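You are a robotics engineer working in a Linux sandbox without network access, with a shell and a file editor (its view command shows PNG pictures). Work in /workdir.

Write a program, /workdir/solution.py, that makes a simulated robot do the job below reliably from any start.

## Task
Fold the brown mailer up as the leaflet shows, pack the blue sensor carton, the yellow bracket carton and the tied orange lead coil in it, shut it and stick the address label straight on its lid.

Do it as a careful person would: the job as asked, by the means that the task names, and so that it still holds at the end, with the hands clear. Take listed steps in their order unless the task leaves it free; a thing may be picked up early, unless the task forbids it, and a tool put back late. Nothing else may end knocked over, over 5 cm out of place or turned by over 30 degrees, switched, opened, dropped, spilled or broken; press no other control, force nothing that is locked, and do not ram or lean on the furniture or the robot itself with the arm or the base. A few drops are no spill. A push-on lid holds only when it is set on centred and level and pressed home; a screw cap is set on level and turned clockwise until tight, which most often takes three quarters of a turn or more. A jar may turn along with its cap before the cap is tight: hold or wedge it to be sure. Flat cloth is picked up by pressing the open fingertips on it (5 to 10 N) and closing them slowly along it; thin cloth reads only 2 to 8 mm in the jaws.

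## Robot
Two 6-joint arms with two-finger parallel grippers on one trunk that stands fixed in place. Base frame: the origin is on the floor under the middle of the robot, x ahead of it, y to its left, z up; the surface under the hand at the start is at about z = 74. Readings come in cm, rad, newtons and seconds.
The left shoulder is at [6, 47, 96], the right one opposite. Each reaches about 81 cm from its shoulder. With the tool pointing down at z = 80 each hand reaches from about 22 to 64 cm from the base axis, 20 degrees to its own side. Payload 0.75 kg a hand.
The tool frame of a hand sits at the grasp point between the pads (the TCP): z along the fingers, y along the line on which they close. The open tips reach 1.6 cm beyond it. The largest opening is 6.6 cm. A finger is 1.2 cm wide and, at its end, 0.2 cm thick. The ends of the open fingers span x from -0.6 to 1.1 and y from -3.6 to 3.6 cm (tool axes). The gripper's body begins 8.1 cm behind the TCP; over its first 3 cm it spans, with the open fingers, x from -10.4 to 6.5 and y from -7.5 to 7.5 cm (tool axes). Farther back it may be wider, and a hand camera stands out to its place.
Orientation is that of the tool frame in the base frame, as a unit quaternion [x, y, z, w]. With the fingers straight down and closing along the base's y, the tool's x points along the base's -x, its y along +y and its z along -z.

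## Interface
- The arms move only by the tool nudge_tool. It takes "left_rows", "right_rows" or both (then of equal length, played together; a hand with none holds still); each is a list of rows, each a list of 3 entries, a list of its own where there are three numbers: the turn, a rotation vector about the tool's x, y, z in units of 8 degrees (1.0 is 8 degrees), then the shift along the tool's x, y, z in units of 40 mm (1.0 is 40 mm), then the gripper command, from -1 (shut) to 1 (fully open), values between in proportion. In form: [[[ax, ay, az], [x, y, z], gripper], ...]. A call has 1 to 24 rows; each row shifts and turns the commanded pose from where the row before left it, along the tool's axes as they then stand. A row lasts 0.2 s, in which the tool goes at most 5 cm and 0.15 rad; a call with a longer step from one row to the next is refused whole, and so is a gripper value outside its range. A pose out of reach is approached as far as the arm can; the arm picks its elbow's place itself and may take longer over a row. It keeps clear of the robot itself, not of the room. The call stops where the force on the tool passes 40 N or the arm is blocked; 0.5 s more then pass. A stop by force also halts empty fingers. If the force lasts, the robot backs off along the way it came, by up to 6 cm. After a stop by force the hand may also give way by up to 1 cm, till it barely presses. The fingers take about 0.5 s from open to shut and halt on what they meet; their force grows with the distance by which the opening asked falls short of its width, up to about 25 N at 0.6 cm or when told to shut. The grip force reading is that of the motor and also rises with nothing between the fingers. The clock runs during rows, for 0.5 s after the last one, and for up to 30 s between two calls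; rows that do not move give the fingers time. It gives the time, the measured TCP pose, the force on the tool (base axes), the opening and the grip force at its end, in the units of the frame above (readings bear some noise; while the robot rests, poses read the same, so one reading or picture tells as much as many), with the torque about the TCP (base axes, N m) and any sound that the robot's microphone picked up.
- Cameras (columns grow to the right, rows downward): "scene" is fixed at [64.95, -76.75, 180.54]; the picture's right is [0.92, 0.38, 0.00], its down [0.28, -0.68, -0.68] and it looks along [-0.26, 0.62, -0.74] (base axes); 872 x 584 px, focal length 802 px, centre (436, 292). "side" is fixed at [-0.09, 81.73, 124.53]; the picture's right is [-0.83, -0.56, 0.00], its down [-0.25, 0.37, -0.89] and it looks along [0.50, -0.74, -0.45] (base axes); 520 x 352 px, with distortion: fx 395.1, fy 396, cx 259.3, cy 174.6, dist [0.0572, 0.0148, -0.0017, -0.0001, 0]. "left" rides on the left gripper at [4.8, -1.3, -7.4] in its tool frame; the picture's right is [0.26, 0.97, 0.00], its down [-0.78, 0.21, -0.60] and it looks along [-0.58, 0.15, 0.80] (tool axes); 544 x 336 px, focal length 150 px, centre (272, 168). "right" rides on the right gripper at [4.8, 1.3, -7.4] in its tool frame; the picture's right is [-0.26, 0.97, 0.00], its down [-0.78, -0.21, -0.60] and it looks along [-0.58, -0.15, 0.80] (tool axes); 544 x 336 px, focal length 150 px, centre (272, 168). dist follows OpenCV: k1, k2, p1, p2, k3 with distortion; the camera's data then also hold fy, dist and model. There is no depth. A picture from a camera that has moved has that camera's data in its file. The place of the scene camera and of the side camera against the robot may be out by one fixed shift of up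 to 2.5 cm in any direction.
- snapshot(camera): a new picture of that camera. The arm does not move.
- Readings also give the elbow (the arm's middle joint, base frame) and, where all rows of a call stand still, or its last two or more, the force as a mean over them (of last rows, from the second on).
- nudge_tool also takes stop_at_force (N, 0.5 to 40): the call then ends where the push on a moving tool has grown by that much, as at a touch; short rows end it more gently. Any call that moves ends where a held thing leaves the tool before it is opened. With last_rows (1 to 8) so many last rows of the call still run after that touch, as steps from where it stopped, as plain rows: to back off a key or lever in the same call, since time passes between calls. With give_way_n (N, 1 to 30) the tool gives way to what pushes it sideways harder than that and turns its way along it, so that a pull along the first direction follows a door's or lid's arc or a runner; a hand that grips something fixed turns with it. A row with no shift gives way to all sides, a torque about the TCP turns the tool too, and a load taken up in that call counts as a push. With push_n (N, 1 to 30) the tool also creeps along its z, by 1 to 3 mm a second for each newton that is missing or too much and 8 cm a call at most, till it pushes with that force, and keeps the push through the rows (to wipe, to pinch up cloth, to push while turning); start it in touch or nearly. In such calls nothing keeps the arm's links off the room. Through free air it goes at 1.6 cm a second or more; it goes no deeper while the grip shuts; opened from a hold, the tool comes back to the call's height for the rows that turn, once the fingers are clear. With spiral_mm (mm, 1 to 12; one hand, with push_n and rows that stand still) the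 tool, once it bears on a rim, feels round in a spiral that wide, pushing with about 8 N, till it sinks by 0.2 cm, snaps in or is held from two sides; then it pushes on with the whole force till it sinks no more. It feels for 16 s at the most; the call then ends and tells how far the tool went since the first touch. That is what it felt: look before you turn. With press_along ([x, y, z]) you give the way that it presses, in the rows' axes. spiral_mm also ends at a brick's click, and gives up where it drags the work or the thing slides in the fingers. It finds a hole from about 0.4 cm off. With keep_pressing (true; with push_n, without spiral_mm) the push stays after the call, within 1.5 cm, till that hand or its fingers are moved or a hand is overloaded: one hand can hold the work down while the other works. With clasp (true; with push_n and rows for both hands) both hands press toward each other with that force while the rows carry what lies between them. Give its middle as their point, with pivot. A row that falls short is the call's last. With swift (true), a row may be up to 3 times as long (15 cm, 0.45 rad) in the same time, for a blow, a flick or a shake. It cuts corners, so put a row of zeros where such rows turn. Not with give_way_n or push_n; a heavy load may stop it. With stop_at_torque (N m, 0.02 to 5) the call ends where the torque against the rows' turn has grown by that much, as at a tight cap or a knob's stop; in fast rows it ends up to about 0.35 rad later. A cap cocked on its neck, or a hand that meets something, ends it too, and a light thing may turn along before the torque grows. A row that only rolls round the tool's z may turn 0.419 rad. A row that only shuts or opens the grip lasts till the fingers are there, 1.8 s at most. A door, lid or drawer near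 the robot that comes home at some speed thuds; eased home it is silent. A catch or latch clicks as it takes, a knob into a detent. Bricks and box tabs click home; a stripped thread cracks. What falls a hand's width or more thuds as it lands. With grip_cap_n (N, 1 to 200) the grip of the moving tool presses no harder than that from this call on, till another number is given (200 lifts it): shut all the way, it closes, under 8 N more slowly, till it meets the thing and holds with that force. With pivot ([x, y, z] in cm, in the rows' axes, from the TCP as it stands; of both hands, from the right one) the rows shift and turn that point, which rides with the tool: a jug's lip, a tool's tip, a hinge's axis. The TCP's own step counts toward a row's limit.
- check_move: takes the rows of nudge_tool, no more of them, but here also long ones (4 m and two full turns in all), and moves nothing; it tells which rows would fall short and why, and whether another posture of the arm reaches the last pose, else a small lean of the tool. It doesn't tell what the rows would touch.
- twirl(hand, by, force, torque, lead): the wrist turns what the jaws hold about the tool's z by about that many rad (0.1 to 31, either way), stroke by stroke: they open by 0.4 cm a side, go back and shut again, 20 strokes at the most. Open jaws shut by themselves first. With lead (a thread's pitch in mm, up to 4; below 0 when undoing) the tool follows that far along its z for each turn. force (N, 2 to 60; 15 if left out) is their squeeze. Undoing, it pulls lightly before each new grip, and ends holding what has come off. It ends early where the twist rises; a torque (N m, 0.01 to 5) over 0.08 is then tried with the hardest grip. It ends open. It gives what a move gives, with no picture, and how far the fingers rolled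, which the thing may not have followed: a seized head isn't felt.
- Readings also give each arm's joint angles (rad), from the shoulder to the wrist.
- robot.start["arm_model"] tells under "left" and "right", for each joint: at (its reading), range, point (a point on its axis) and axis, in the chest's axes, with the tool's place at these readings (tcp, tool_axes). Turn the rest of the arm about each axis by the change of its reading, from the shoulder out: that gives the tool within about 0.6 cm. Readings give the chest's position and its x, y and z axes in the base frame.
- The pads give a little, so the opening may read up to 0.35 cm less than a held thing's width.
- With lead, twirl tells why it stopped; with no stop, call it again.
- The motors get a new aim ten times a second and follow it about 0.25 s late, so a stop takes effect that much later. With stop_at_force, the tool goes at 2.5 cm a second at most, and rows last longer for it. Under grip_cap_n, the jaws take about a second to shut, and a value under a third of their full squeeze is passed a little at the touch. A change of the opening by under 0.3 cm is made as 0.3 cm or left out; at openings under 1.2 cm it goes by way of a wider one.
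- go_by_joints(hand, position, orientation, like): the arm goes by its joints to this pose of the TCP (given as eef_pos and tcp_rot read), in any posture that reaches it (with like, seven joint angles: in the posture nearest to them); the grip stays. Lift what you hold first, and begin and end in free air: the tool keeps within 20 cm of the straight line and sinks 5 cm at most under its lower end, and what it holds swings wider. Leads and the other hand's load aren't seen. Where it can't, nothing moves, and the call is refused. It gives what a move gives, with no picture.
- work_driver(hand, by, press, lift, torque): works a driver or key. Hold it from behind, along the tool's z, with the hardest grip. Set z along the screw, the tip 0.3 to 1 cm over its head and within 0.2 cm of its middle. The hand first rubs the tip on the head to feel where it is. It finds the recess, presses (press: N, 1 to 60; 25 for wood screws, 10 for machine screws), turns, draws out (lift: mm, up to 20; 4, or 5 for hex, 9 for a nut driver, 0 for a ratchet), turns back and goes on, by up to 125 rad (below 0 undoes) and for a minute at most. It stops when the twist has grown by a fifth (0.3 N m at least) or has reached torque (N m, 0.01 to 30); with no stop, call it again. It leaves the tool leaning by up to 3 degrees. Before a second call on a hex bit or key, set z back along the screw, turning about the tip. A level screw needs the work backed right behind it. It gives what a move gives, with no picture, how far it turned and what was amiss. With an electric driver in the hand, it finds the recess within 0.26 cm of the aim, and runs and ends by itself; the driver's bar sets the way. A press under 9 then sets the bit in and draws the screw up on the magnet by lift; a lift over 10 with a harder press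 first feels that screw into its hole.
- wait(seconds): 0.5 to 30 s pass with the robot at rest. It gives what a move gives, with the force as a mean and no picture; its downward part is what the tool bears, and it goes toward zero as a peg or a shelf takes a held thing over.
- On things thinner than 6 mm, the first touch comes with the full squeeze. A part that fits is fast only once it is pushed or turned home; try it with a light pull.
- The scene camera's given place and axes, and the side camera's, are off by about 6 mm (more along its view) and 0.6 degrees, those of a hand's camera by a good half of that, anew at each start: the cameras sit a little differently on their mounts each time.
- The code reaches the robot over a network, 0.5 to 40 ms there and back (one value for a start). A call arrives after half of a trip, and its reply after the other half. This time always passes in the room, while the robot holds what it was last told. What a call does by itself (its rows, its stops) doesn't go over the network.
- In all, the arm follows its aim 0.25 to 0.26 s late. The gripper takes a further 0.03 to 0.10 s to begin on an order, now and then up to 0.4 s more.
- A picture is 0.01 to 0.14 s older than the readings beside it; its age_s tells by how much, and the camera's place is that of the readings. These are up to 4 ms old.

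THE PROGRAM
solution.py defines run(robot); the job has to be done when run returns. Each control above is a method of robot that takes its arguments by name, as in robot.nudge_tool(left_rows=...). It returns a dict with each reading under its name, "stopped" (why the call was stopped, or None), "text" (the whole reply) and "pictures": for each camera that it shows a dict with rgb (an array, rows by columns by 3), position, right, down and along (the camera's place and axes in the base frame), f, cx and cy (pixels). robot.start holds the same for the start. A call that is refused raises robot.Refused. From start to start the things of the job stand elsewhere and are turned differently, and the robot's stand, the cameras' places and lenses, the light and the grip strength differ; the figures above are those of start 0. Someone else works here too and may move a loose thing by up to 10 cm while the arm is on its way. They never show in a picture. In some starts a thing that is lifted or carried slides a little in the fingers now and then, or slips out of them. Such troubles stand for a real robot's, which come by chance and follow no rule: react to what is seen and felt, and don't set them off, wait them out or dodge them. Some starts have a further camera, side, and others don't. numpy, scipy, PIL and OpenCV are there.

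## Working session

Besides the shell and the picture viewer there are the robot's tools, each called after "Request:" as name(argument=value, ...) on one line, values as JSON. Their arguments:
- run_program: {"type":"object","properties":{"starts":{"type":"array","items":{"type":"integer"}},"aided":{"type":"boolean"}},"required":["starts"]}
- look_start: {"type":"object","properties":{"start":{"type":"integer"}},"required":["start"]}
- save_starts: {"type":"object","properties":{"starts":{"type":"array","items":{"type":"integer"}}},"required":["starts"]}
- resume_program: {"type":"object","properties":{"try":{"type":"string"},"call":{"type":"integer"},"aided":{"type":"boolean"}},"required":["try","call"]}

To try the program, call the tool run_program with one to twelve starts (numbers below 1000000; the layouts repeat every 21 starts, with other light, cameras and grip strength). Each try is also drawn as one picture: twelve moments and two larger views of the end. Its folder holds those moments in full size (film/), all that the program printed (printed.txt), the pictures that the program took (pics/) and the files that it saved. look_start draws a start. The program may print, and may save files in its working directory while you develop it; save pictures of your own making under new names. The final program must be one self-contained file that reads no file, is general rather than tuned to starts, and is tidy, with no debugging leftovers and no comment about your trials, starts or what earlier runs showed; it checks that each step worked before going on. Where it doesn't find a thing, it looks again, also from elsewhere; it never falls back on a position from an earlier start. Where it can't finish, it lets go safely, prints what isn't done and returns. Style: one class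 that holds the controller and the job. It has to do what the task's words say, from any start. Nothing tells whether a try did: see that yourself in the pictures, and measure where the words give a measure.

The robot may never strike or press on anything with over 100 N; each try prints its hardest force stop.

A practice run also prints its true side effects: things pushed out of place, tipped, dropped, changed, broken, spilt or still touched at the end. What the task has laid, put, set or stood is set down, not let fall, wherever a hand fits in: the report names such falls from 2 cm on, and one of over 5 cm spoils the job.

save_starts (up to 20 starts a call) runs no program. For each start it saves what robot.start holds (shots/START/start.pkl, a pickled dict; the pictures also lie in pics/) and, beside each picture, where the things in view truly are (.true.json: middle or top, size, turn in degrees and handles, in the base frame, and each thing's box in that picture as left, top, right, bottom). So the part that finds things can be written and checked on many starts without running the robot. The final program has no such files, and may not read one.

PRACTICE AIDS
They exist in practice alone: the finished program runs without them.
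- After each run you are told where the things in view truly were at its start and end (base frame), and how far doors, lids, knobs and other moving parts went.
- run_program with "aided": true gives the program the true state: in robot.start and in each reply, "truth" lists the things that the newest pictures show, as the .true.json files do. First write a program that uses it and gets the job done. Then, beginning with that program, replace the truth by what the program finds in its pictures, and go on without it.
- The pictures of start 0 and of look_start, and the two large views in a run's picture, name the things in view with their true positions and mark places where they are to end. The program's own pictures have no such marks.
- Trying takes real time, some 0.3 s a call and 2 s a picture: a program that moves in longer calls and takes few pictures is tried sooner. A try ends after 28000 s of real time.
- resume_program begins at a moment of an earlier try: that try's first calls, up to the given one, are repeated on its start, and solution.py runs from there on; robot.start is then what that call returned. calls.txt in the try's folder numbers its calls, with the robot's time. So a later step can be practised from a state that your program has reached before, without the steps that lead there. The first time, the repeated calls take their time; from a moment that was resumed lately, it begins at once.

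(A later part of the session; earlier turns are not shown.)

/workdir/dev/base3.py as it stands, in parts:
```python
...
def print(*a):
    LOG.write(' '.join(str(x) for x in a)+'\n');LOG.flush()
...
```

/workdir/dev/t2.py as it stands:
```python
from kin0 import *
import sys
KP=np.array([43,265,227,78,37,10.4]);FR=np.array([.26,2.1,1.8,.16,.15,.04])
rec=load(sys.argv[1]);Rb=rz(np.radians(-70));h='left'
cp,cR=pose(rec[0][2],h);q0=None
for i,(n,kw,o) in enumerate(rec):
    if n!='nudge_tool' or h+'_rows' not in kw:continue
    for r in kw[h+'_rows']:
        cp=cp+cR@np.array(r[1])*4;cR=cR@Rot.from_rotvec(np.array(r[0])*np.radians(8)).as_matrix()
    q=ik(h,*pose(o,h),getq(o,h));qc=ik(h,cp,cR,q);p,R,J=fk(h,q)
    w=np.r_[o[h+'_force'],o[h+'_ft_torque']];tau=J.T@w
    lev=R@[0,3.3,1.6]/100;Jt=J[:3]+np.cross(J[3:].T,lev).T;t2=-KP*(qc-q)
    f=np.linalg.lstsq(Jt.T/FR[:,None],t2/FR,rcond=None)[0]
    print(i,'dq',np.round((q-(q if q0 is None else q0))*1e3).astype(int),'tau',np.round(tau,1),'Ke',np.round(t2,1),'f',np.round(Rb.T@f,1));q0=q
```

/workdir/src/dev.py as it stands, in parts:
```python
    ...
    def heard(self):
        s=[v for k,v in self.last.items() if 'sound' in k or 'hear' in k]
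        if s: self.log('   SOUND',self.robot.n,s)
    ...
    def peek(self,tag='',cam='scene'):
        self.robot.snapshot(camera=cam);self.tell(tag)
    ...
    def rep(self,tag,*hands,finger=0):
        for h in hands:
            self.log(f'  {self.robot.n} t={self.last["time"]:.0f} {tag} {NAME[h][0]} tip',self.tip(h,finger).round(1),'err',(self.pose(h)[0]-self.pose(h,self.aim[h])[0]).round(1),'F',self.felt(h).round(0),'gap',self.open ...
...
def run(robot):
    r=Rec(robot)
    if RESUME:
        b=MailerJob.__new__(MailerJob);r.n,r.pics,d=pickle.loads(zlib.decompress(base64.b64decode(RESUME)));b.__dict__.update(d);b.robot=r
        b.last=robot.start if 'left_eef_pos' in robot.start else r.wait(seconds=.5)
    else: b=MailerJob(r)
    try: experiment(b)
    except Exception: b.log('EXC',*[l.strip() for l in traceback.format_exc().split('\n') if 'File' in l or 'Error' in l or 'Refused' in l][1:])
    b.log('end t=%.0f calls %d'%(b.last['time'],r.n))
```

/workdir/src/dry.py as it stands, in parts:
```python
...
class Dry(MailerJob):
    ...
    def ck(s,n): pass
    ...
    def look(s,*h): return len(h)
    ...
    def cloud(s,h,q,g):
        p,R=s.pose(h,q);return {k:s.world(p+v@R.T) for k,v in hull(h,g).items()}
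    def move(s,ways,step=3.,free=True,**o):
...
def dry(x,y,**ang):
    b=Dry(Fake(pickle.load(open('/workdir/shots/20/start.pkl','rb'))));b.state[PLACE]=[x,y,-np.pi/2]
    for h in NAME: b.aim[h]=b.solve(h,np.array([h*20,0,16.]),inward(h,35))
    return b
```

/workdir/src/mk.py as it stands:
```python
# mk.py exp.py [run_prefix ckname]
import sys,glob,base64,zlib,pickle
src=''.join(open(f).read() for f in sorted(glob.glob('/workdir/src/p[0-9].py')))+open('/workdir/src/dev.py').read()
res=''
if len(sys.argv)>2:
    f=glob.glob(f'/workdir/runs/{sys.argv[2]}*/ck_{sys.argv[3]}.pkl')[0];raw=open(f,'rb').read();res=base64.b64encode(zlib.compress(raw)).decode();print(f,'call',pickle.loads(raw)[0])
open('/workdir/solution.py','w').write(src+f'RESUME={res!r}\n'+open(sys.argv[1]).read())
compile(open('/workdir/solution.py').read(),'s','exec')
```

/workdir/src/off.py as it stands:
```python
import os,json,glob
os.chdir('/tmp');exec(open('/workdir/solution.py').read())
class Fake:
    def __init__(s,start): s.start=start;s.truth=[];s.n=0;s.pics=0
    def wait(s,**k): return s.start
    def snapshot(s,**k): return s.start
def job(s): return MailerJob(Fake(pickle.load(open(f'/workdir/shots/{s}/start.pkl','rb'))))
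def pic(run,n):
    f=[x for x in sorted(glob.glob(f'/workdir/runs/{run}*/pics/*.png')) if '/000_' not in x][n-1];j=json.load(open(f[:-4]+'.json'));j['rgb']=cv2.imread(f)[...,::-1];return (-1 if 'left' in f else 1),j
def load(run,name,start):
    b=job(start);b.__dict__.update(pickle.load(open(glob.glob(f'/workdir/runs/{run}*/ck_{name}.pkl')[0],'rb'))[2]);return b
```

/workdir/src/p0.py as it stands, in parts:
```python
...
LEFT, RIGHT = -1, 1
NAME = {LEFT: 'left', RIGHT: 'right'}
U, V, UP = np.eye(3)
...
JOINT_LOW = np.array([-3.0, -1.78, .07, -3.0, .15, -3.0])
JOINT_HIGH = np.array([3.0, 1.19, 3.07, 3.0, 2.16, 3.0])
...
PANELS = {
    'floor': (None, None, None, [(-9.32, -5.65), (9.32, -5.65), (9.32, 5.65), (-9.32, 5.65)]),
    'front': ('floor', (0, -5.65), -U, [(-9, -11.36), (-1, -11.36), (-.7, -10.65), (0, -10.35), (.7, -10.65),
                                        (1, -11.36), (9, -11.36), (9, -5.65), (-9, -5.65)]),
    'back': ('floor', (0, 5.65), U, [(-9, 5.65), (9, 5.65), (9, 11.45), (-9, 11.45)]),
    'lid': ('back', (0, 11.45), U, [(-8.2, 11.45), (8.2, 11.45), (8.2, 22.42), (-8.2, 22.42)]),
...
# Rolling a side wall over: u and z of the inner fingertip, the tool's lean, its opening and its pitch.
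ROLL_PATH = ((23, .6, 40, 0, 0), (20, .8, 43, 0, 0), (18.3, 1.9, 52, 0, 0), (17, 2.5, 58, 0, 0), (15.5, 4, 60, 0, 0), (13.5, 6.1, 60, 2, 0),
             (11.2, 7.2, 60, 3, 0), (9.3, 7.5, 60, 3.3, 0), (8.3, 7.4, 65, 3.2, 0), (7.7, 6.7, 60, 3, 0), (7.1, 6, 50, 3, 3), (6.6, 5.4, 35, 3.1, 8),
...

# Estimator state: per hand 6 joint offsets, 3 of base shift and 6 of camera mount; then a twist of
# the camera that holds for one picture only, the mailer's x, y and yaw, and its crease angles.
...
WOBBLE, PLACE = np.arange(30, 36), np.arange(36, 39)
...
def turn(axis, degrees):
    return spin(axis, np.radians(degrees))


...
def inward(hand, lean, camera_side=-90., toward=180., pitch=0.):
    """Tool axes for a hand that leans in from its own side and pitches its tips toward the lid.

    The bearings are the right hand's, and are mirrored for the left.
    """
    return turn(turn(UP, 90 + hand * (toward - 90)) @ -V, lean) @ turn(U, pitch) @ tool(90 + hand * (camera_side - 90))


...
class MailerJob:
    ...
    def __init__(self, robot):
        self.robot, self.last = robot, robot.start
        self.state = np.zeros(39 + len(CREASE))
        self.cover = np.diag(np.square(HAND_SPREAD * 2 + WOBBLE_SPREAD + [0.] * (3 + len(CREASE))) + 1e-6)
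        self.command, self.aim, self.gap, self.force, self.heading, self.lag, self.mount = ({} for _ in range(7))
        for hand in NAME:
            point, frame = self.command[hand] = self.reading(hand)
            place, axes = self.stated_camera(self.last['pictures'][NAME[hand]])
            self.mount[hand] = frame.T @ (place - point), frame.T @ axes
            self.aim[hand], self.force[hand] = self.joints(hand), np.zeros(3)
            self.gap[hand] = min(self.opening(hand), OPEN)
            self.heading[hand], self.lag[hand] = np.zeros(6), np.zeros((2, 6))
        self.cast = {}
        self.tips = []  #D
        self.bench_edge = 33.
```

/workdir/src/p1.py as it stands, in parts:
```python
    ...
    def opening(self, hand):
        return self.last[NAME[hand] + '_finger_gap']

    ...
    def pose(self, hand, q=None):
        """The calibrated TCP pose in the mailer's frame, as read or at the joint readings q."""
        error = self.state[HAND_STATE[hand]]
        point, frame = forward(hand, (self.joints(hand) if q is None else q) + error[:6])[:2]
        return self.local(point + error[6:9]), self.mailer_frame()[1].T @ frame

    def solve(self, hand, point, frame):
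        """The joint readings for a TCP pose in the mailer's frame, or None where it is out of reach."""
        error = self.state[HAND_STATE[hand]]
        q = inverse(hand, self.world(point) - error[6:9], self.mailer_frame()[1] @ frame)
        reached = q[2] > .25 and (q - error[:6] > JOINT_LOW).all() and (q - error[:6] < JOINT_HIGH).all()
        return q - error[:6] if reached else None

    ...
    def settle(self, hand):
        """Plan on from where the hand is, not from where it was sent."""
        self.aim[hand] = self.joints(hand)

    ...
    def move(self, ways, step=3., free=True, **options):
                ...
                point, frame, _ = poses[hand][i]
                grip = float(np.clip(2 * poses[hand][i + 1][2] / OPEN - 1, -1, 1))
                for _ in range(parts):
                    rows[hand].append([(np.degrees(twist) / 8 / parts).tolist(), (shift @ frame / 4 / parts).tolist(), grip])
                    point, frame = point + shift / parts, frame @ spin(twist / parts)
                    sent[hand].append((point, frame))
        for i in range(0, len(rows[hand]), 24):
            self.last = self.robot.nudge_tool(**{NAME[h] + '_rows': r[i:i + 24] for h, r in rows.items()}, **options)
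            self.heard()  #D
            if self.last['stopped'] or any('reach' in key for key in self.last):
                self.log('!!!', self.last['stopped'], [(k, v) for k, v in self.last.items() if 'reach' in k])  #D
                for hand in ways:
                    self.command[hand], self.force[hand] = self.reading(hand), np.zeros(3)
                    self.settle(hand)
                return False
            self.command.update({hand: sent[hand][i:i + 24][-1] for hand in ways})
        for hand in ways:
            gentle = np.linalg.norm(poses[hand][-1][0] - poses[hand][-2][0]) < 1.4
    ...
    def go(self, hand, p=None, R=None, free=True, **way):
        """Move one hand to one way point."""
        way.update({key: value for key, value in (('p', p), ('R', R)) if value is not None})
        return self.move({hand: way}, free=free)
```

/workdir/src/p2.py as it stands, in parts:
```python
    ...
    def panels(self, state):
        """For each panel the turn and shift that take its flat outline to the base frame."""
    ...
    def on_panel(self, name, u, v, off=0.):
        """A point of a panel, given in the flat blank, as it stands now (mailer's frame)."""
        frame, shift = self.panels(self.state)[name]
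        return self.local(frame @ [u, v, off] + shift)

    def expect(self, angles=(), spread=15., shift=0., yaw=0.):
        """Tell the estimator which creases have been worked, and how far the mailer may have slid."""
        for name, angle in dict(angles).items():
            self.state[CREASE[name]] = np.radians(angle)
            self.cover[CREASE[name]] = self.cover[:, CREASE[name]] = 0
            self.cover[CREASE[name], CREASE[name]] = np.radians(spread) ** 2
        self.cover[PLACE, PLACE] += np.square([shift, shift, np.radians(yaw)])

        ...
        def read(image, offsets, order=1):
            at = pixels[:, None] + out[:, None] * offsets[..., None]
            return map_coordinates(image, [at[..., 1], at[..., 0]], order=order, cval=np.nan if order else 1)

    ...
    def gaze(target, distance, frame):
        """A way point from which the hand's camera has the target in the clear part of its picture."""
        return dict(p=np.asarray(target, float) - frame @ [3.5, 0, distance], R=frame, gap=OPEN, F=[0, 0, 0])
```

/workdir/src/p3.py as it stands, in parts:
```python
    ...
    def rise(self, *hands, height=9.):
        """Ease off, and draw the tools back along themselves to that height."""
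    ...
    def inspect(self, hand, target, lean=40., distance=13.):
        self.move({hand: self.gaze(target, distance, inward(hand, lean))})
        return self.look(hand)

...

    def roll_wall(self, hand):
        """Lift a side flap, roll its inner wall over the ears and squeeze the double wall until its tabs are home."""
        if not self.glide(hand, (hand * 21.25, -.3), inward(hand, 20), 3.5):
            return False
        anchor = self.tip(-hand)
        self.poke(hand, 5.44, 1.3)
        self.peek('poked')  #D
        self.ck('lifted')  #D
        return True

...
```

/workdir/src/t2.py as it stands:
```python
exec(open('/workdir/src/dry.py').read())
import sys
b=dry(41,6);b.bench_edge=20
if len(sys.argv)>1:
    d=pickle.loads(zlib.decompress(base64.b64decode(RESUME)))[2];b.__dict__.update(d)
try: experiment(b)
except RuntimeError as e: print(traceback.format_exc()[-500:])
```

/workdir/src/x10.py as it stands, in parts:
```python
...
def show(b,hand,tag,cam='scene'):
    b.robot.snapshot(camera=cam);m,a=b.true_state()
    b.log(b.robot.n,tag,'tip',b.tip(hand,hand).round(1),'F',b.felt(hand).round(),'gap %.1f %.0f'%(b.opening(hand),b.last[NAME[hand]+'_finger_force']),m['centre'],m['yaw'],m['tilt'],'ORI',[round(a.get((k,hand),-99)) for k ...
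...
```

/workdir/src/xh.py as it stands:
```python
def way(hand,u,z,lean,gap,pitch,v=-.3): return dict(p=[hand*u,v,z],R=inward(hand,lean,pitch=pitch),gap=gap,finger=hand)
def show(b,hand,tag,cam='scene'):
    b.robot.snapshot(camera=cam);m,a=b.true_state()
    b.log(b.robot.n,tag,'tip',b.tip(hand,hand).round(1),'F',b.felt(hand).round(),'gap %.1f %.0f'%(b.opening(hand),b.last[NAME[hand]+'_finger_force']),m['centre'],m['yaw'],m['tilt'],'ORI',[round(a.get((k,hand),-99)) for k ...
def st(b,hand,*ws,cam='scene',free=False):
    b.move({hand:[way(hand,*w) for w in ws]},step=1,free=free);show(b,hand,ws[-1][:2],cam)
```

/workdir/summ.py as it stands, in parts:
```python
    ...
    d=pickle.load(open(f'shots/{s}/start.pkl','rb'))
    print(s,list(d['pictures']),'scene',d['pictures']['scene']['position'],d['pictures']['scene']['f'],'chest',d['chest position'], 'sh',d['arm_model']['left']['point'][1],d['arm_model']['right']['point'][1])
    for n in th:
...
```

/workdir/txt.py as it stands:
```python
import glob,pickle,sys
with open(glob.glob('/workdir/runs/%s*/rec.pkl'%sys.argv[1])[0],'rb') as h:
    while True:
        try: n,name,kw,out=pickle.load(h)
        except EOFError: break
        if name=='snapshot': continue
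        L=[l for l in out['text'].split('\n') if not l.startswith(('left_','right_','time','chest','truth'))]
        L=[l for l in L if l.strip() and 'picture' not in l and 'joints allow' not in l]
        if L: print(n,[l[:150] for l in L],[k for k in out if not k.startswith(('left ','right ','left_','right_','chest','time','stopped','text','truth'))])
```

Request:
resume_program(try="049_start20", call=216, aided=true)

```text
start 20: the program ran to its end; ended at 410 s after 26 calls; force stops 0; side effects: none; picture: runs/051_start20/film.png
truly, at the start (base frame, cm): brown mailer middle [31.3, 0.2, 74.1], turned -87.0 degrees; blue sensor carton middle [35.0, 38.4, 74.9], turned -115.0 degrees; brown mailer inside top [31.7, 0.3, 74.3], turned -87.0 degrees; yellow bracket carton middle [44.7, 23.5, 74.9], turned 130.0 degrees; tied orange lead coil middle [64.7, 34.0, 74.8], turned -112.0 degrees; address label middle [27.2, -33.1, 81.5], turned -118.0 degrees; brown mailer back wall middle [39.8, 0.7, 74.1], turned to -0.0 degrees (shut 90.0, open 0.0); brown mailer right back ear middle [40.3, -10.8, 74.1], turned to 0.0 degrees (shut 90.0, open 0.0); brown mailer right outer wall middle [32.0, -12.0, 74.1], turned to -0.0 degrees (shut 90.0, open 0.0); brown mailer right wall top middle [32.2, -15.2, 74.1], turned to 0.0 degrees (shut 90.0, open 0.0); brown mailer front wall middle [22.8, -0.2, 74.1], turned to 0.0 degrees (shut 90.0, open 0.0); brown mailer right front ear middle [23.5, -11.7, 74.1], turned to -0.0 degrees (shut 90.0, open 0.0); brown mailer lid middle [48.2, 1.2, 74.1], turned to -0.0 degrees (shut 90.0, open 0.0); brown mailer right inner wall middle [32.3, -18.4, 74.1], turned to 0.0 degrees (shut 90.0, open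 0.0); brown mailer right lid wing middle [48.9, -9.1, 74.1], turned to 0.0 degrees (shut 90.0, open 0.0); brown mailer left back ear middle [39.0, 12.2, 74.1], turned to 0.0 degrees (shut 90.0, open 0.0)
truly, at the end (base frame, cm): brown mailer middle [40.9, 6.5, 74.3], turned -91.0 degrees; blue sensor carton middle [35.0, 38.4, 74.9], turned -115.0 degrees; brown mailer inside top [41.3, 6.5, 74.4], turned -91.0 degrees; yellow bracket carton middle [51.6, 23.0, 74.9], turned 124.0 degrees; tied orange lead coil middle [64.7, 34.0, 74.8], turned -112.0 degrees; address label middle [27.2, -33.1, 81.5], turned -118.0 degrees; brown mailer left wall top middle [41.1, 15.6, 80.0], turned to 77.5 degrees (shut 90.0, open 0.0); brown mailer left lid wing middle [47.9, 16.9, 85.5], turned to 1.3 degrees (shut 90.0, open 0.0); brown mailer left front ear middle [37.9, 15.7, 76.9], turned to 89.5 degrees (shut 90.0, open 0.0); brown mailer left inner wall middle [41.1, 15.2, 77.3], turned to 101.6 degrees (shut 90.0, open 0.0); brown mailer left outer wall middle [41.1, 15.9, 77.1], turned to 89.6 degrees (shut 90.0, open 0.0); brown mailer right front ear middle [37.5, -2.5, 77.2], turned to 85.3 degrees (shut 90.0, open 0.0); brown mailer left back ear middle [44.5, 15.5, 77.2], turned to 89.5 degrees (shut 90.0, open 0.0); brown mailer front wall middle [35.2, 6.7, 77.2], turned to 89.5 degrees (shut 90.0, open 0.0); brown mailer right lid wing middle [47.6, -3.8, 85.7], turned to 0.0 degrees (shut 90.0, open 0.0); brown mailer lid middle [47.8, 6.6, 85.5], turned to 0.0 degrees (shut 90.0, open 0.0)
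truly, parts that move: brown mailer back wall turns from 90 (shut) to 0 (open) degrees: -0 at the start, -0 to 84 on the way, 83.8 at the end; brown mailer right back ear turns from 90 (shut) to 0 (open) degrees: 0 at the start, 0 to 87.5 on the way, 87.5 at the end; brown mailer right outer wall turns from 90 (shut) to 0 (open) degrees: -0 at the start, -3.2 to 0.1 on the way, -3.2 at the end; brown mailer right wall top turns from 90 (shut) to 0 (open) degrees: 0 at the start, 0 to 0 on the way, 0 at the end; brown mailer front wall turns from 90 (shut) to 0 (open) degrees: 0 at the start, 0 to 89.6 on the way, 89.5 at the end; brown mailer right front ear turns from 90 (shut) to 0 (open) degrees: -0 at the start, -0 to 85.4 on the way, 85.3 at the end; brown mailer lid turns from 90 (shut) to 0 (open) degrees: -0 at the start, -0 to -0 on the way, 0 at the end; brown mailer right inner wall turns from 90 (shut) to 0 (open) degrees: 0 at the start, 0 to 0 on the way, 0 at the end
```

```bash
cd /workdir; ./L 200; python3 txt.py 051
```

```text
/workdir/runs/051_start20
218 squeezed tip [-7.9 -0.5  1.7] F [ 8.  2. -0.] gap 0.9 22 [41.1, 6.3, 74.1] -92.0 0 ORI [90, 69, 111] ears [90, 90] walls [89, 84]
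220 hard tip [-7.9 -0.6  1.7] F [ 6.  3. -0.] gap 0.9 22 [41.1, 6.3, 74.1] -92.0 0 ORI [90, 67, 113] ears [90, 90] walls [89, 84]
222 inner only tip [-8.1 -0.6  1.7] F [11. -0. -1.] gap 1.7 4 [41.0, 6.5, 74.2] -91.0 0 ORI [90, 71, 109] ears [90, 90] walls [89, -99]
224 down tip [-8.  -0.3  1.1] F [ 6. -3.  5.] gap 1.7 4 [41.0, 6.5, 74.1] -91.0 0 ORI [90, 77, 103] ears [90, 90] walls [89, 84]
226 open tip [-7.7 -0.2  1. ] F [ 3.  3. -4.] gap 4.0 0 [41.0, 6.5, 74.1] -92.0 0 ORI [90, 78, 102] ears [90, 90] walls [89, -99]
228 (7.3, 8) tip [-7.5 -0.5  7.5] F [ 2.  3. -3.] gap 4.0 0 [41.0, 6.5, 74.1] -92.0 0 ORI [90, 78, 102] ears [90, 90] walls [89, -99]
== ck caught 228 t=400
230 top tip [-9.  -0.5  6. ] F [-1. -1.  4.] gap 0.0 26 [41.0, 6.5, 74.1] -92.0 0 ORI [90, 78, 102] ears [90, 90] walls [89, -99]
232 6 tip [-9.  -0.5  5.9] F [3. 2. 4.] gap 0.0 25 [41.0, 6.5, 74.1] -92.0 0 ORI [90, 78, 102] ears [90, 90] walls [89, -99]
234 12 tip [-9.  -0.5  5.9] F [ 5.  4. 10.] gap 0.0 26 [41.0, 6.5, 74.1] -92.0 0 ORI [90, 78, 102] ears [90, 90] walls [89, -99]
236 20 tip [-9.  -0.5  5.9] F [ 7.  6. 13.] gap 0.0 25 [41.0, 6.5, 74.1] -92.0 0 ORI [90, 78, 102] ears [90, 89] walls [89, -99]
238 28 tip [-9.1 -0.6  6. ] F [ 8.  9. 17.] gap 0.0 25 [40.9, 6.5, 74.1] -91.0 0 ORI [90, 78, 102] ears [90, 89] walls [89, -99]
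242 free tip [-10.1  -2.5  11.6] F [ 2.  3. -1.] gap 0.0 25 [40.9, 6.5, 74.3] -91.0 1 ORI [90, 78, 102] ears [90, 90] walls [90, -99]
== ck left 242 t=410
end t=410 calls 242
```

```bash
cd /workdir/src; cat xh.py > x10.py; cat >> x10.py <<'E'
def experiment(b):
    h=LEFT
    for u in (8.4,8.1):
        b.move({h:[dict(p=[h*u,-.3,7.5],gap=0,F=[0,0,0]),dict(p=[h*u,-.3,6.2],step=.6)]},free=False);show(b,h,'top','left')
        for f in (10,24):
            b.go(h,F=-f*UP,rows=3,free=False);show(b,h,f)
        b.rise(h,height=8)
    b.rise(h,height=12);b.settle(-h);b.go(-h,F=[0,0,0],gap=3,rows=3);b.rise(-h,height=12);show(b,h,'free')
    b.expect({('outer',h):90,('ridge',h):80,('inner',h):100,('front ear',h):90,('back ear',h):90},1,shift=.4,yaw=1)
    b.move({h:b.gaze([h*14,-3,2],15,inward(h,30))})
    b.move({-h:b.gaze([h*7,-1,1],8,inward(-h,35,180-0*h))});b.robot.snapshot(camera='right');b.ck('left')
E
python3 mk.py x10.py 051 caught; python3 t2.py r
```

```text
/workdir/runs/051_start20/ck_caught.pkl call 228
experiment:792 {'l rail hand': 0.1}
experiment:792 {'l rail hand': -0.1}
experiment:799 {'r rail lid': -0.2, 'r rail tuck': 0.4, 'r rail wingR': -0.0, 'r finger front': 0.2, 'r finger lid': 0.4}
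```

```bash
cd /workdir/src; sed -i 's/b.gaze(\[h\*7,-1,1\],8,inward(-h,35,180-0\*h))/b.gaze([h*8,-1,1],13,inward(-h,30,pitch=12))/' x10.py; python3 mk.py x10.py 051 caught; python3 t2.py r
```

```text
/workdir/runs/051_start20/ck_caught.pkl call 228
experiment:792 {'l rail hand': 0.1}
experiment:792 {'l rail hand': -0.1}
```

Request:
resume_program(try="051_start20", call=228, aided=true)

```text
start 20: the program ran to its end; ended at 419 s after 21 calls; force stops 0; side effects: none; picture: runs/052_start20/film.png
truly, at the start (base frame, cm): brown mailer middle [31.3, 0.2, 74.1], turned -87.0 degrees; blue sensor carton middle [35.0, 38.4, 74.9], turned -115.0 degrees; brown mailer inside top [31.7, 0.3, 74.3], turned -87.0 degrees; yellow bracket carton middle [44.7, 23.5, 74.9], turned 130.0 degrees; tied orange lead coil middle [64.7, 34.0, 74.8], turned -112.0 degrees; address label middle [27.2, -33.1, 81.5], turned -118.0 degrees; brown mailer back wall middle [39.8, 0.7, 74.1], turned to -0.0 degrees (shut 90.0, open 0.0); brown mailer right back ear middle [40.3, -10.8, 74.1], turned to 0.0 degrees (shut 90.0, open 0.0); brown mailer right outer wall middle [32.0, -12.0, 74.1], turned to -0.0 degrees (shut 90.0, open 0.0); brown mailer right wall top middle [32.2, -15.2, 74.1], turned to 0.0 degrees (shut 90.0, open 0.0); brown mailer front wall middle [22.8, -0.2, 74.1], turned to 0.0 degrees (shut 90.0, open 0.0); brown mailer right front ear middle [23.5, -11.7, 74.1], turned to -0.0 degrees (shut 90.0, open 0.0); brown mailer lid middle [48.2, 1.2, 74.1], turned to -0.0 degrees (shut 90.0, open 0.0); brown mailer right inner wall middle [32.3, -18.4, 74.1], turned to 0.0 degrees (shut 90.0, open 0.0); brown mailer right lid wing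 middle [48.9, -9.1, 74.1], turned to 0.0 degrees (shut 90.0, open 0.0); brown mailer left back ear middle [39.0, 12.2, 74.1], turned to 0.0 degrees (shut 90.0, open 0.0)
truly, at the end (base frame, cm): brown mailer middle [41.1, 6.3, 74.3], turned -93.0 degrees; blue sensor carton middle [35.0, 38.4, 74.9], turned -115.0 degrees; brown mailer inside top [41.5, 6.2, 74.4], turned -93.0 degrees; yellow bracket carton middle [51.6, 23.0, 74.9], turned 124.0 degrees; tied orange lead coil middle [64.7, 34.0, 74.8], turned -112.0 degrees; address label middle [27.2, -33.1, 81.5], turned -118.0 degrees; brown mailer lid middle [47.2, 6.1, 85.6], turned to 0.0 degrees (shut 90.0, open 0.0); brown mailer tuck flap middle [47.5, 6.2, 93.6], turned to -0.0 degrees (shut 90.0, open 0.0); brown mailer left wall top middle [41.5, 15.3, 80.0], turned to 82.1 degrees (shut 90.0, open 0.0); brown mailer front wall middle [35.5, 6.5, 77.2], turned to 89.6 degrees (shut 90.0, open 0.0); brown mailer left lid wing middle [47.6, 16.5, 85.5], turned to 1.3 degrees (shut 90.0, open 0.0); brown mailer back wall middle [46.9, 6.0, 77.2], turned to 88.0 degrees (shut 90.0, open 0.0); brown mailer right lid wing middle [46.7, -4.2, 85.8], turned to 0.0 degrees (shut 90.0, open 0.0); brown mailer left inner wall middle [41.5, 14.9, 77.2], turned to 97.2 degrees (shut 90.0, open 0.0); brown mailer left outer wall middle [41.6, 15.6, 77.1], turned to 89.6 degrees (shut 90.0, open 0.0); brown mailer left front ear middle [38.4, 15.4, 76.9], turned to 89.5 degrees (shut 90.0, open 0.0)
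truly, parts that move: brown mailer back wall turns from 90 (shut) to 0 (open) degrees: -0 at the start, -0 to 88 on the way, 88 at the end; brown mailer right back ear turns from 90 (shut) to 0 (open) degrees: 0 at the start, 0 to 87.5 on the way, 87.5 at the end; brown mailer right outer wall turns from 90 (shut) to 0 (open) degrees: -0 at the start, -3.2 to 0.1 on the way, -3.2 at the end; brown mailer right wall top turns from 90 (shut) to 0 (open) degrees: 0 at the start, 0 to 0 on the way, 0 at the end; brown mailer front wall turns from 90 (shut) to 0 (open) degrees: 0 at the start, 0 to 89.6 on the way, 89.6 at the end; brown mailer right front ear turns from 90 (shut) to 0 (open) degrees: -0 at the start, -0 to 85.4 on the way, 85.3 at the end; brown mailer lid turns from 90 (shut) to 0 (open) degrees: -0 at the start, -0 to -0 on the way, 0 at the end; brown mailer right inner wall turns from 90 (shut) to 0 (open) degrees: 0 at the start, 0 to 0 on the way, 0 at the end
```

```bash
cd /workdir; ./L 200; python3 txt.py 052; f=$(ls runs/052*/pics/*right.png | tail -1); python3 -c "
import cv2,sys
im=cv2.imread('$f');im=cv2.resize(im[40:260,120:440],None,fx=3.5,fy=3.5,interpolation=cv2.INTER_CUBIC);cv2.imwrite('v/s.png',(255*(im/255.)**.75).astype('u1'))"
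```

```text
/workdir/runs/052_start20
   SOUND 229 ['click, click']
230 top tip [-8.4 -0.4  6.3] F [-2. -3. 10.] gap 0.0 25 [41.0, 6.4, 74.1] -92.0 0 ORI [90, 80, 99] ears [90, 90] walls [89, -99]
232 10 tip [-8.4 -0.4  6.3] F [-2. -4. 14.] gap 0.0 25 [41.0, 6.4, 74.1] -92.0 0 ORI [90, 80, 99] ears [90, 90] walls [89, -99]
234 24 tip [-8.5 -0.4  6.3] F [-3. -4. 26.] gap 0.0 25 [41.0, 6.4, 74.1] -92.0 0 ORI [90, 82, 97] ears [90, 90] walls [89, -99]
237 top tip [-8.6 -0.5  6.3] F [-5. -8. 14.] gap 0.0 26 [41.1, 6.3, 74.1] -92.0 0 ORI [90, 82, 97] ears [90, 90] walls [89, -99]
239 10 tip [-8.5 -0.4  6.3] F [-3. -5. 18.] gap 0.0 25 [41.1, 6.3, 74.1] -92.0 0 ORI [90, 82, 97] ears [90, 90] walls [90, -99]
241 24 tip [-8.5 -0.4  6.3] F [-6. -7. 27.] gap 0.0 26 [41.1, 6.3, 74.1] -93.0 0 ORI [90, 82, 97] ears [90, 90] walls [90, -99]
246 free tip [-8.6 -3.3 11.6] F [ 4.  2. -1.] gap 0.0 26 [41.1, 6.3, 74.3] -93.0 1 ORI [90, 82, 97] ears [90, 90] walls [90, -99]
== ck left 249 t=419
end t=419 calls 249
229 ['heard: click, click'] ['heard']
```

View /workdir/v/s.png

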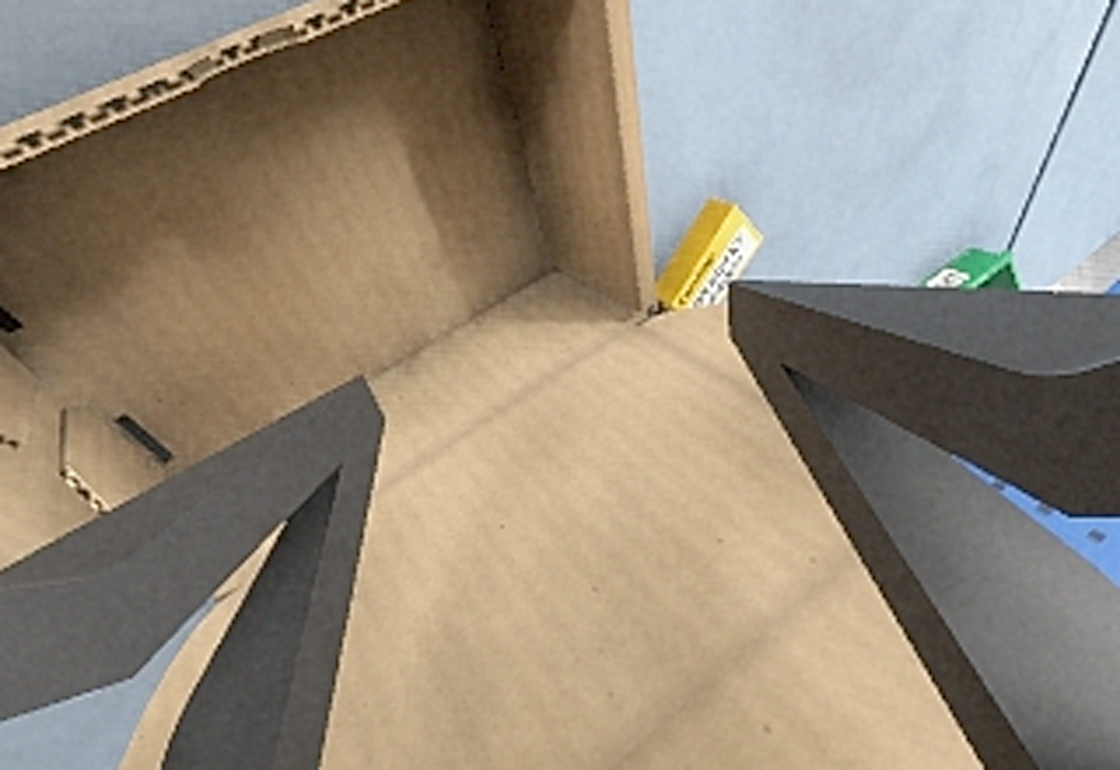

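```bash
cd /workdir/src; python3 - <<'E'
import re,pickle
s=open('p0.py').read()
a=s.index('ROLL_PATH = ');b=s.index('# Estimator state')
s=s[:a]+'''ROLL_ENTRY = ((25, 6, 40, 0, 0), (24, 1.6, 43, 0, 0), (21.5, 1.6, 48, 0, 0), (19.8, 1.9, 52, 0, 0), (18.6, 2, 52, 0, 0))
ROLL_OVER = ((16.6, 4.7, 60, 0, 0), (14.4, 7.2, 60, 3, 0), (11.8, 8.3, 60, 5.4, 0), (9.5, 8.7, 60, 5.4, 0),
             (7.9, 8.5, 60, 5.4, 0), (6.6, 7.6, 55, 5.4, 2), (6.1, 6.2, 50, 5.4, 5), (6.1, 4.7, 35, 4.4, 10),
             (6.2, 3.6, 18, 3.8, 16), (6.3, 2.4, 6, 3.7, 21), (6.4, 1.1, 0, 3.7, 24))
ROLL_SQUEEZE = ((7.2, 1.3, -4, 2.6, 24), (7.8, 1.5, -4, 1.9, 24), (8.3, 1.7, -4, 1.2, 24), (8.6, 1.8, -4, .4, 24))

'''+s[b:]
s=s.replace("        self.cast = {}\n","        self.cast, self.clicks = {}, 0\n")
open('p0.py','w').write(s)
s=open('p1.py').read()
s=s.replace("            self.heard()  #D\n","            self.clicks += self.last.get('heard', '').count('click')\n            self.heard()  #D\n")
open('p1.py','w').write(s)
s=open('p3.py').read()
a=s.index('    def roll_wall')
s=s[:a]+'''    def pinch_front(self, hand):
        """Take the front wall from above, to hold the mailer by it. True if there is card in the jaws."""
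        v = self.on_panel('front', 0, -9)[1]
        self.move({hand: [dict(p=[hand * 8, v, 10], R=inward(hand, 15, 180), gap=4, F=[0, 0, 0]), dict(p=[hand * 6, v, 7]),
                          dict(p=[hand * 5, v, 3.2], step=1)]})
        self.move({hand: [dict(gap=0, rows=3), dict(rows=2)]}, free=False)
        self.settle(hand)
        self.go(hand, F=-16 * UP, rows=2, free=False)
        self.rep('front pinch', hand)  #D
        return .08 < self.opening(hand) < .5

    def let_go(self, hand, gap=3.5, height=12.):
        self.settle(hand)
        self.move({hand: [dict(F=[0, 0, 0], rows=2), dict(gap=gap, rows=3)]}, free=False)
        self.rise(hand, height=height)

    def nudge_back(self, hand):
        """Push the back wall upright from behind, so that its ears lie low enough for the side wall to close over them."""
        frame = inward(hand, 55, -105, 200)
        behind = [dict(p=[hand * 18, 9.5, 6], R=frame, gap=0), dict(p=[hand * 13, 9.2, 4]), dict(p=[hand * 8, 8.9, 3.5])]
        self.move({hand: behind}, step=2)
        self.move({hand: [dict(p=[hand * 8, 5.7, 3.5], step=.8), dict(rows=3), *behind[::-1]]}, step=2, free=False)
        self.expect({'back': 85}, 4, shift=.3, yaw=1.5)

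    @staticmethod
    def roll_ways(hand, path, **more):
        return [dict(p=[hand * u, -.3, z], R=inward(hand, lean, pitch=pitch), gap=gap, finger=hand, **more)
                for u, z, lean, gap, pitch in path]

    def get_under(self, hand, pivot):
        """Tip the mailer about its far edge by the pinched front wall, and put a fingertip under the raised flap."""
        self.settle(-hand)
        entry, tip, frame = self.roll_ways(hand, ROLL_ENTRY), self.tip(-hand), self.pose(-hand)[1]
        edge, most = -hand * pivot * U, 290 / (pivot + 21)

        def tipped(part):
            roll = turn(V, -hand * most * part)
            return dict(p=edge + roll @ (tip - edge) + .3 * part * UP, R=roll @ frame, F=[0, 0, 0])

        self.move({hand: entry[:2]}, step=2)
        self.move({-hand: [tipped(part) for part in (0, .3, .6, .85, 1)]}, free=False)
        self.move({hand: entry[2:4]}, step=1)
        self.peek('under')  #D
        self.move({-hand: [tipped(part) for part in (.7, .4, .15, 0)] + [dict(F=-16 * UP, rows=2)],
                   hand: [dict(entry[4], rows=4), dict(rows=2)]}, free=False)

    def squeeze_wall(self, hand):
        """Close the jaws on the foot of the rolled wall, rising a little so that its tabs ride over the floor."""
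        for attempt in range(3):
            ways = self.roll_ways(hand, [(u, z + .3 * attempt * i, *rest) for i, (u, z, *rest) in enumerate(ROLL_SQUEEZE)], rows=2)
            for _ in range(4):
                if self.move({hand: ways}, free=False):
                    break
                ways = ways[-1:]
            self.rep('squeezed', hand)  #D
            self.peek()  #D
            if self.opening(hand) < 1.2:
                return self.opening(hand) > .6
            self.move({hand: [dict(gap=3.7, finger=-hand, rows=2), *self.roll_ways(hand, ROLL_OVER[-1:])]}, step=1, free=False)
        return False

    def roll_wall(self, hand):
        """Roll a raised side flap over the ears, and press its tabs into their slots. True if both clicked."""
        self.clicks = 0
        self.move({hand: self.roll_ways(hand, ROLL_OVER)}, step=1, free=False)
        self.peek('rolled')  #D
        if self.squeeze_wall(hand):
            self.settle(hand)
            middle, inner = self.tip(hand), self.tip(hand, hand)
            self.move({hand: [dict(p=inner, finger=hand, gap=1.7, F=5 * hand * U, rows=3),
                              dict(p=[*inner[:2], .8], finger=hand, step=.3),
                              dict(p=[middle[0], middle[1], 1.5], gap=3.6, F=[0, 0, 0], rows=3),
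                              dict(p=[middle[0], middle[1], 7.8], step=2)]}, free=False)
            self.peek('caught')  #D
            for across, along in ((.15, 0), (.5, 0), (-.2, 0), (.15, -2.5), (.15, 1.5)):
                spot = np.array([middle[0] - hand * across, middle[1] + along, 6.2])
                self.move({hand: [dict(p=spot + 1.4 * UP, gap=.5, rows=3), dict(p=spot, step=.6), dict(F=-18 * UP, rows=3),
                                  dict(rows=2)]}, free=False)
                self.rep('top', hand)  #D
                missed = self.tip(hand)[2] < 5
                self.rise(hand, height=8)
                if self.clicks >= 2 or (missed and across < 0):
                    break
        self.let_go(hand, gap=4)
        return self.clicks >= 2
'''
open('p3.py','w').write(s)
d=pickle.load(open('/workdir/shots/20/start.pkl','rb'));print([(j['range']) for j in d['arm_model']['left']['joints']] if 'joints' in d['arm_model']['left'] else d['arm_model']['left'])
E
sed -i "s/b.__dict__.update(d);b.robot=r/b.clicks=0;b.__dict__.update(d);b.robot=r/" dev.py
cat > x11.py <<'E'
def side(b,h,first):
    assert b.pinch_front(-h)
    b.expect({'front':89},2,shift=.4,yaw=1.5)
    if first: b.nudge_back(h)
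    b.inspect(h,[h*11,-3,2]);b.get_under(h,21.3 if first else 9.5)
    ok=b.roll_wall(h);b.let_go(-h)
    b.expect({('outer',h):90,('ridge',h):82,('inner',h):97,('front ear',h):90,('back ear',h):90},.5,shift=.5,yaw=1.5);b.expect({'back':87},3)
    b.move({k:b.gaze([k*9,-4,2],15,inward(k,40)) for k in NAME});b.look(*NAME);b.peek();b.ck(NAME[h]);assert ok or isinstance(b,globals().get('Dry',int))
def experiment(b):
    side(b,LEFT,True);side(b,RIGHT,False)
E
python3 mk.py x11.py 038 ears; python3 t2.py r
```

```text
{'at': [0.24225, 0.15027, 0.0, 1.56155, 0.0007, 1.45089, 0.23789], 'range': [[-3.05433, 3.05433], [-1.81514, 1.22173], [0.0, 0.0], [0.03491, 3.10669], [-3.05433, 3.05433], [-1.8326, 2.19911], [-3.05433, 3.05433]], 'point': [[6.0, 47.0, -4.8], [6.0, 47.0, 0.0], [6.0, 47.0, 0.0], [16.08, 44.51, 28.77], [35.3, 39.76, 25.96], [44.91, 37.39, 24.56], [44.7, 37.43, 14.08]], 'axis': [[0.0, 0.0, -1.0], [0.2398, 0.9708, 0.0], [0.0, 0.0, 0.0], [0.2398, 0.9708, 0.0], [-0.9612, 0.2374, 0.1405], [0.2397, 0.9708, -0.0008], [0.0207, -0.0043, 0.9998]], 'slides': [False, False, False, False, False, False, False], 'tcp': [44.51, 37.47, 4.58], 'tool_axes': [[-0.9998, 0.0034, 0.0199], [0.0035, 1.0, 0.0043], [-0.0199, 0.0043, -0.9998]]}
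/workdir/runs/038_start20/ck_ears.pkl call 148
nudge_back:726<side:853<experiment:859 {'l rail wingL': 0.6, 'l cam wingL': -0.1, 'l finger wingL': 0.6}
nudge_back:727<side:853<experiment:859 {'l rail wingL': -0.3, 'l cam wingL': -0.2}
roll_wall:770<side:855<experiment:859 {'l d405 lid': 0.4}
get_under:745<side:854<experiment:859 {'r rail block': -4.4, 'r cam block': 0.5, 'r d405 block': 0.4, 'r wrist block': 0.0, 'r finger block': -0.8}
get_under:747<side:854<experiment:859 {'r rail block': -4.0, 'r d405 block': -0.1, 'r wrist block': -0.6, 'r finger block': -0.0}
get_under:749<side:854<experiment:859 {'r rail block': -1.5, 'r d405 block': 0.3, 'r wrist block': 0.0}
roll_wall:770<side:855<experiment:859 {'r rail block': -0.1, 'r d405 lid': 0.1, 'r d405 tuck': 0.1, 'r d405 wingR': 0.5, 'r wrist block': 0.6}
```

```bash
cd /workdir/src; python3 - <<'E'
s=open('p0.py').read()
s=s.replace("((25, 6, 40, 0, 0), (24, 1.6, 43, 0, 0), (21.5, 1.6, 48, 0, 0)","((22, 8, 35, 0, 0), (23, 1.6, 40, 0, 0), (21.5, 1.6, 48, 0, 0)")
s=s.replace("(6.6, 7.6, 55, 5.4, 2), (6.1, 6.2, 50, 5.4, 5), (6.1, 4.7, 35, 4.4, 10),\n             (6.2, 3.6, 18, 3.8, 16), (6.3, 2.4, 6, 3.7, 21)","(6.6, 7.6, 55, 5.4, 3), (6.1, 6.2, 50, 5.4, 7), (6.1, 4.7, 35, 4.4, 13),\n             (6.2, 3.6, 18, 3.8, 19), (6.3, 2.4, 6, 3.7, 23)")
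open('p0.py','w').write(s)
s=open('p3.py').read()
s=s.replace("""inward(hand, 55, -105, 200)
        behind = [dict(p=[hand * 18, 9.5, 6], R=frame, gap=0), dict(p=[hand * 13, 9.2, 4]), dict(p=[hand * 8, 8.9, 3.5])]""","""inward(hand, 60, -105, 207)
        behind = [dict(p=[hand * 17, 9.5, 8], R=frame, gap=0), dict(p=[hand * 13, 9.2, 4.5]), dict(p=[hand * 8, 8.9, 4])]""").replace("5.7, 3.5], step=.8)","5.6, 4], step=.8)")
s=s.replace('''    def let_go(''','''    def slide(self, hand, x, y):
        """Slide the mailer by its pinched front wall to that place, square to the robot."""
        self.settle(hand)
        tip, frame, height = self.tip(hand), self.pose(hand)[1], self.tip(hand)[2]
        self.go(hand, F=[0, 0, 0], rows=2, free=False)
        self.state[PLACE] = x, y, -np.pi / 2
        self.move({hand: [dict(p=[*tip[:2], height + .2], R=inward(hand, 15, 180), step=1), dict(p=tip, F=-16 * UP, rows=2)]}, free=False)

    def let_go(''')
s=s.replace("tip, frame, height = self.tip(hand), self.pose(hand)[1], self.tip(hand)[2]\n","tip = self.tip(hand)\n").replace("dict(p=[*tip[:2], height + .2], R","dict(p=tip + .2 * UP, R")
open('p3.py','w').write(s)
s=open('x11.py').read()
s=s.replace("    b.expect({'front':89},2,shift=.4,yaw=1.5)\n","    if not first: b.slide(-h,40,11.3)\n    b.expect({'front':89},2,shift=.5,yaw=2)\n")
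open('x11.py','w').write(s)
E
python3 mk.py x11.py 038 ears; python3 t2.py r
```

```text
/workdir/runs/038_start20/ck_ears.pkl call 148
nudge_back:734<side:862<experiment:868 {'l limit2': 0.4, 'l cam wingL': -0.2}
nudge_back:735<side:862<experiment:868 {'l limit2': 0.4, 'l rail wingL': -0.4, 'l cam wingL': -0.3}
roll_wall:778<side:864<experiment:868 {'l limit5': 0.4}
get_under:753<side:863<experiment:868 {'r rail block': 0.3}
roll_wall:778<side:864<experiment:868 {'r d405 tuck': 0.6, 'r limit5': 0.6}
```

```bash
cd /workdir/src; cat > t6.py <<'E'
exec(open('/workdir/src/dry.py').read())
b=dry(41,6.3);res=[]
def pts(ang):
    b.expect({'back':ang},1);P=[]
    for n,(F,sh) in b.panels(b.state).items():
        if n in('lid','tuck','back') or n[0]=='wing':
            O=np.array(PANELS[n][3],'f4');G=np.mgrid[O[:,0].min():O[:,0].max()+.01:.4,O[:,1].min():O[:,1].max()+.01:.4].reshape(2,-1).T
            G=G[[cv2.pointPolygonTest(O,(float(a),float(c)),False)>=0 for a,c in G]];P.append(G@F[:,:2].T+sh)
    return cKDTree(np.vstack(P))
T={75:pts(73),90:pts(92)};h=LEFT
for lean in(50,55,60,65,70):
 for side in(-60,-75,-90,-105,-120,-135,-150):
  for tw in(180,190,200,210):
   for z in(3.5,4.5):
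    R=inward(h,lean,side,tw);sc=[]
    for a,v in((75,8.9),(90,6.3)):
        q=b.solve(h,np.array([h*8.3,v,z])-R[:,2]*1.6,R)
        if q is None: sc.append(-9);break
        C=b.cloud(h,q,0);P=np.vstack([C[k] for k in C if k!='finger'])
        sc+=[T[a].query(P)[0].min(),P[:,2].min()-74,np.minimum(q-JOINT_LOW,JOINT_HIGH-q).min()*10]
    res.append((min(sc),lean,side,tw,z,np.round(sc,1)))
for r in sorted(res,key=lambda r:-r[0])[:8]: print(r)
E
python3 t6.py
```

```text
(np.float64(1.0802679866727558), 65, -105, 200, 4.5, array([1.1, 1.5, 1.5, 1.2, 1.5, 2.2]))
(np.float64(0.858510631428617), 65, -105, 190, 4.5, array([0.9, 1.2, 2.5, 1.4, 1.2, 3. ]))
(np.float64(0.8536824273480099), 65, -60, 200, 4.5, array([0.9, 1.1, 1.5, 1.2, 1.1, 2.2]))
(np.float64(0.849247706908588), 65, -90, 200, 4.5, array([0.8, 1.1, 1.5, 1.8, 1.1, 2.2]))
(np.float64(0.8281239896287482), 65, -120, 180, 4.5, array([0.8, 1.3, 3.2, 1.1, 1.3, 3.7]))
(np.float64(0.8034736741656676), 65, -75, 200, 4.5, array([0.8, 1.3, 1.5, 1.2, 1.3, 2.2]))
(np.float64(0.7834113025234337), 65, -90, 190, 4.5, array([0.8, 1.2, 2.5, 0.9, 1.2, 3. ]))
(np.float64(0.7723031828176526), 65, -60, 190, 4.5, array([0.8, 0.9, 2.5, 0.9, 0.9, 3. ]))
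```

```bash
cd /workdir/src; python3 - <<'E'
s=open('p3.py').read()
s=s.replace("inward(hand, 60, -105, 207)","inward(hand, 65, -105, 198)").replace("[hand * 13, 9.2, 4.5]), dict(p=[hand * 8, 8.9, 4])","[hand * 13, 9.2, 5]), dict(p=[hand * 8.3, 8.9, 4.6])").replace("[hand * 8, 5.6, 4], step=.8)","[hand * 8.2, 5.6, 4.6], step=.8)").replace("[hand * 17, 9.5, 8], R=frame","[hand * 17, 9.5, 7.5], R=frame")
open('p3.py','w').write(s)
E
python3 mk.py x11.py 038 ears; python3 t2.py r
```

```text
/workdir/runs/038_start20/ck_ears.pkl call 148
nudge_back:735<side:862<experiment:868 {'l rail wingL': -0.3}
roll_wall:778<side:864<experiment:868 {'l limit5': 0.4}
get_under:753<side:863<experiment:868 {'r rail block': 0.3}
roll_wall:778<side:864<experiment:868 {'r d405 tuck': 0.6, 'r limit5': 0.6}
```

Request:
resume_program(try="038_start20", call=148, aided=true)

```text
start 20: the program ran to its end; ended at 405 s after 66 calls; force stops 0; side effects: none; picture: runs/053_start20/film.png
truly, at the start (base frame, cm): brown mailer middle [31.3, 0.2, 74.1], turned -87.0 degrees; blue sensor carton middle [35.0, 38.4, 74.9], turned -115.0 degrees; brown mailer inside top [31.7, 0.3, 74.3], turned -87.0 degrees; yellow bracket carton middle [44.7, 23.5, 74.9], turned 130.0 degrees; tied orange lead coil middle [64.7, 34.0, 74.8], turned -112.0 degrees; address label middle [27.2, -33.1, 81.5], turned -118.0 degrees; brown mailer back wall middle [39.8, 0.7, 74.1], turned to -0.0 degrees (shut 90.0, open 0.0); brown mailer right back ear middle [40.3, -10.8, 74.1], turned to 0.0 degrees (shut 90.0, open 0.0); brown mailer right outer wall middle [32.0, -12.0, 74.1], turned to -0.0 degrees (shut 90.0, open 0.0); brown mailer right wall top middle [32.2, -15.2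, 74.1], turned to 0.0 degrees (shut 90.0, open 0.0); brown mailer front wall middle [22.8, -0.2, 74.1], turned to 0.0 degrees (shut 90.0, open 0.0); brown mailer right front ear middle [23.5, -11.7, 74.1], turned to -0.0 degrees (shut 90.0, open 0.0); brown mailer lid middle [48.2, 1.2, 74.1], turned to -0.0 degrees (shut 90.0, open 0.0); brown mailer right inner wall middle [32.3, -18.4, 74.1], turned to 0.0 degrees (shut 90.0, open 0.0); brown mailer right lid wing middle [48.9, -9.1, 74.1], turned to 0.0 degrees (shut 90.0, open 0.0); brown mailer left back ear middle [39.0, 12.2, 74.1], turned to 0.0 degrees (shut 90.0, open 0.0)
truly, at the end (base frame, cm): brown mailer middle [40.1, 11.7, 74.1], turned -90.0 degrees; blue sensor carton middle [35.0, 38.4, 74.9], turned -115.0 degrees; brown mailer inside top [40.5, 11.7, 74.3], turned -90.0 degrees; yellow bracket carton middle [51.5, 23.0, 74.9], turned 125.0 degrees; tied orange lead coil middle [64.7, 34.0, 74.8], turned -112.0 degrees; address label middle [27.2, -33.1, 81.5], turned -118.0 degrees; brown mailer left lid wing middle [46.0, 22.0, 85.5], turned to 0.5 degrees (shut 90.0, open 0.0); brown mailer right lid wing middle [46.2, 1.4, 85.5], turned to 0.0 degrees (shut 90.0, open 0.0); brown mailer left wall top middle [40.0, 20.7, 80.0], turned to 80.1 degrees (shut 90.0, open 0.0); brown mailer right wall top middle [40.2, 2.6, 80.1], turned to 69.6 degrees (shut 90.0, open 0.0); brown mailer left outer wall middle [40.0, 21.0, 77.1], turned to 89.6 degrees (shut 90.0, open 0.0); brown mailer right outer wall middle [40.2, 2.3, 77.1], turned to 89.8 degrees (shut 90.0, open 0.0); brown mailer right inner wall middle [40.2, 3.1, 77.3], turned to 108.2 degrees (shut 90.0, open 0.0); brown mailer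 left inner wall middle [40.1, 20.3, 77.2], turned to 99.1 degrees (shut 90.0, open 0.0); brown mailer left front ear middle [36.9, 20.7, 76.9], turned to 89.5 degrees (shut 90.0, open 0.0); brown mailer right front ear middle [37.0, 2.6, 76.9], turned to 89.5 degrees (shut 90.0, open 0.0)
truly, parts that move: brown mailer back wall turns from 90 (shut) to 0 (open) degrees: -0 at the start, -0 to 88.1 on the way, 88.1 at the end; brown mailer right back ear turns from 90 (shut) to 0 (open) degrees: 0 at the start, 0 to 89.8 on the way, 89.5 at the end; brown mailer right outer wall turns from 90 (shut) to 0 (open) degrees: -0 at the start, -5.3 to 90.3 on the way, 89.8 at the end; brown mailer right wall top turns from 90 (shut) to 0 (open) degrees: 0 at the start, 0 to 98.2 on the way, 69.6 at the end; brown mailer front wall turns from 90 (shut) to 0 (open) degrees: 0 at the start, 0 to 90 on the way, 89.9 at the end; brown mailer right front ear turns from 90 (shut) to 0 (open) degrees: -0 at the start, -0 to 89.8 on the way, 89.5 at the end; brown mailer lid turns from 90 (shut) to 0 (open) degrees: -0 at the start, -0 to -0 on the way, -0 at the end; brown mailer right inner wall turns from 90 (shut) to 0 (open) degrees: 0 at the start, 0 to 110.2 on the way, 108.2 at the end
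```

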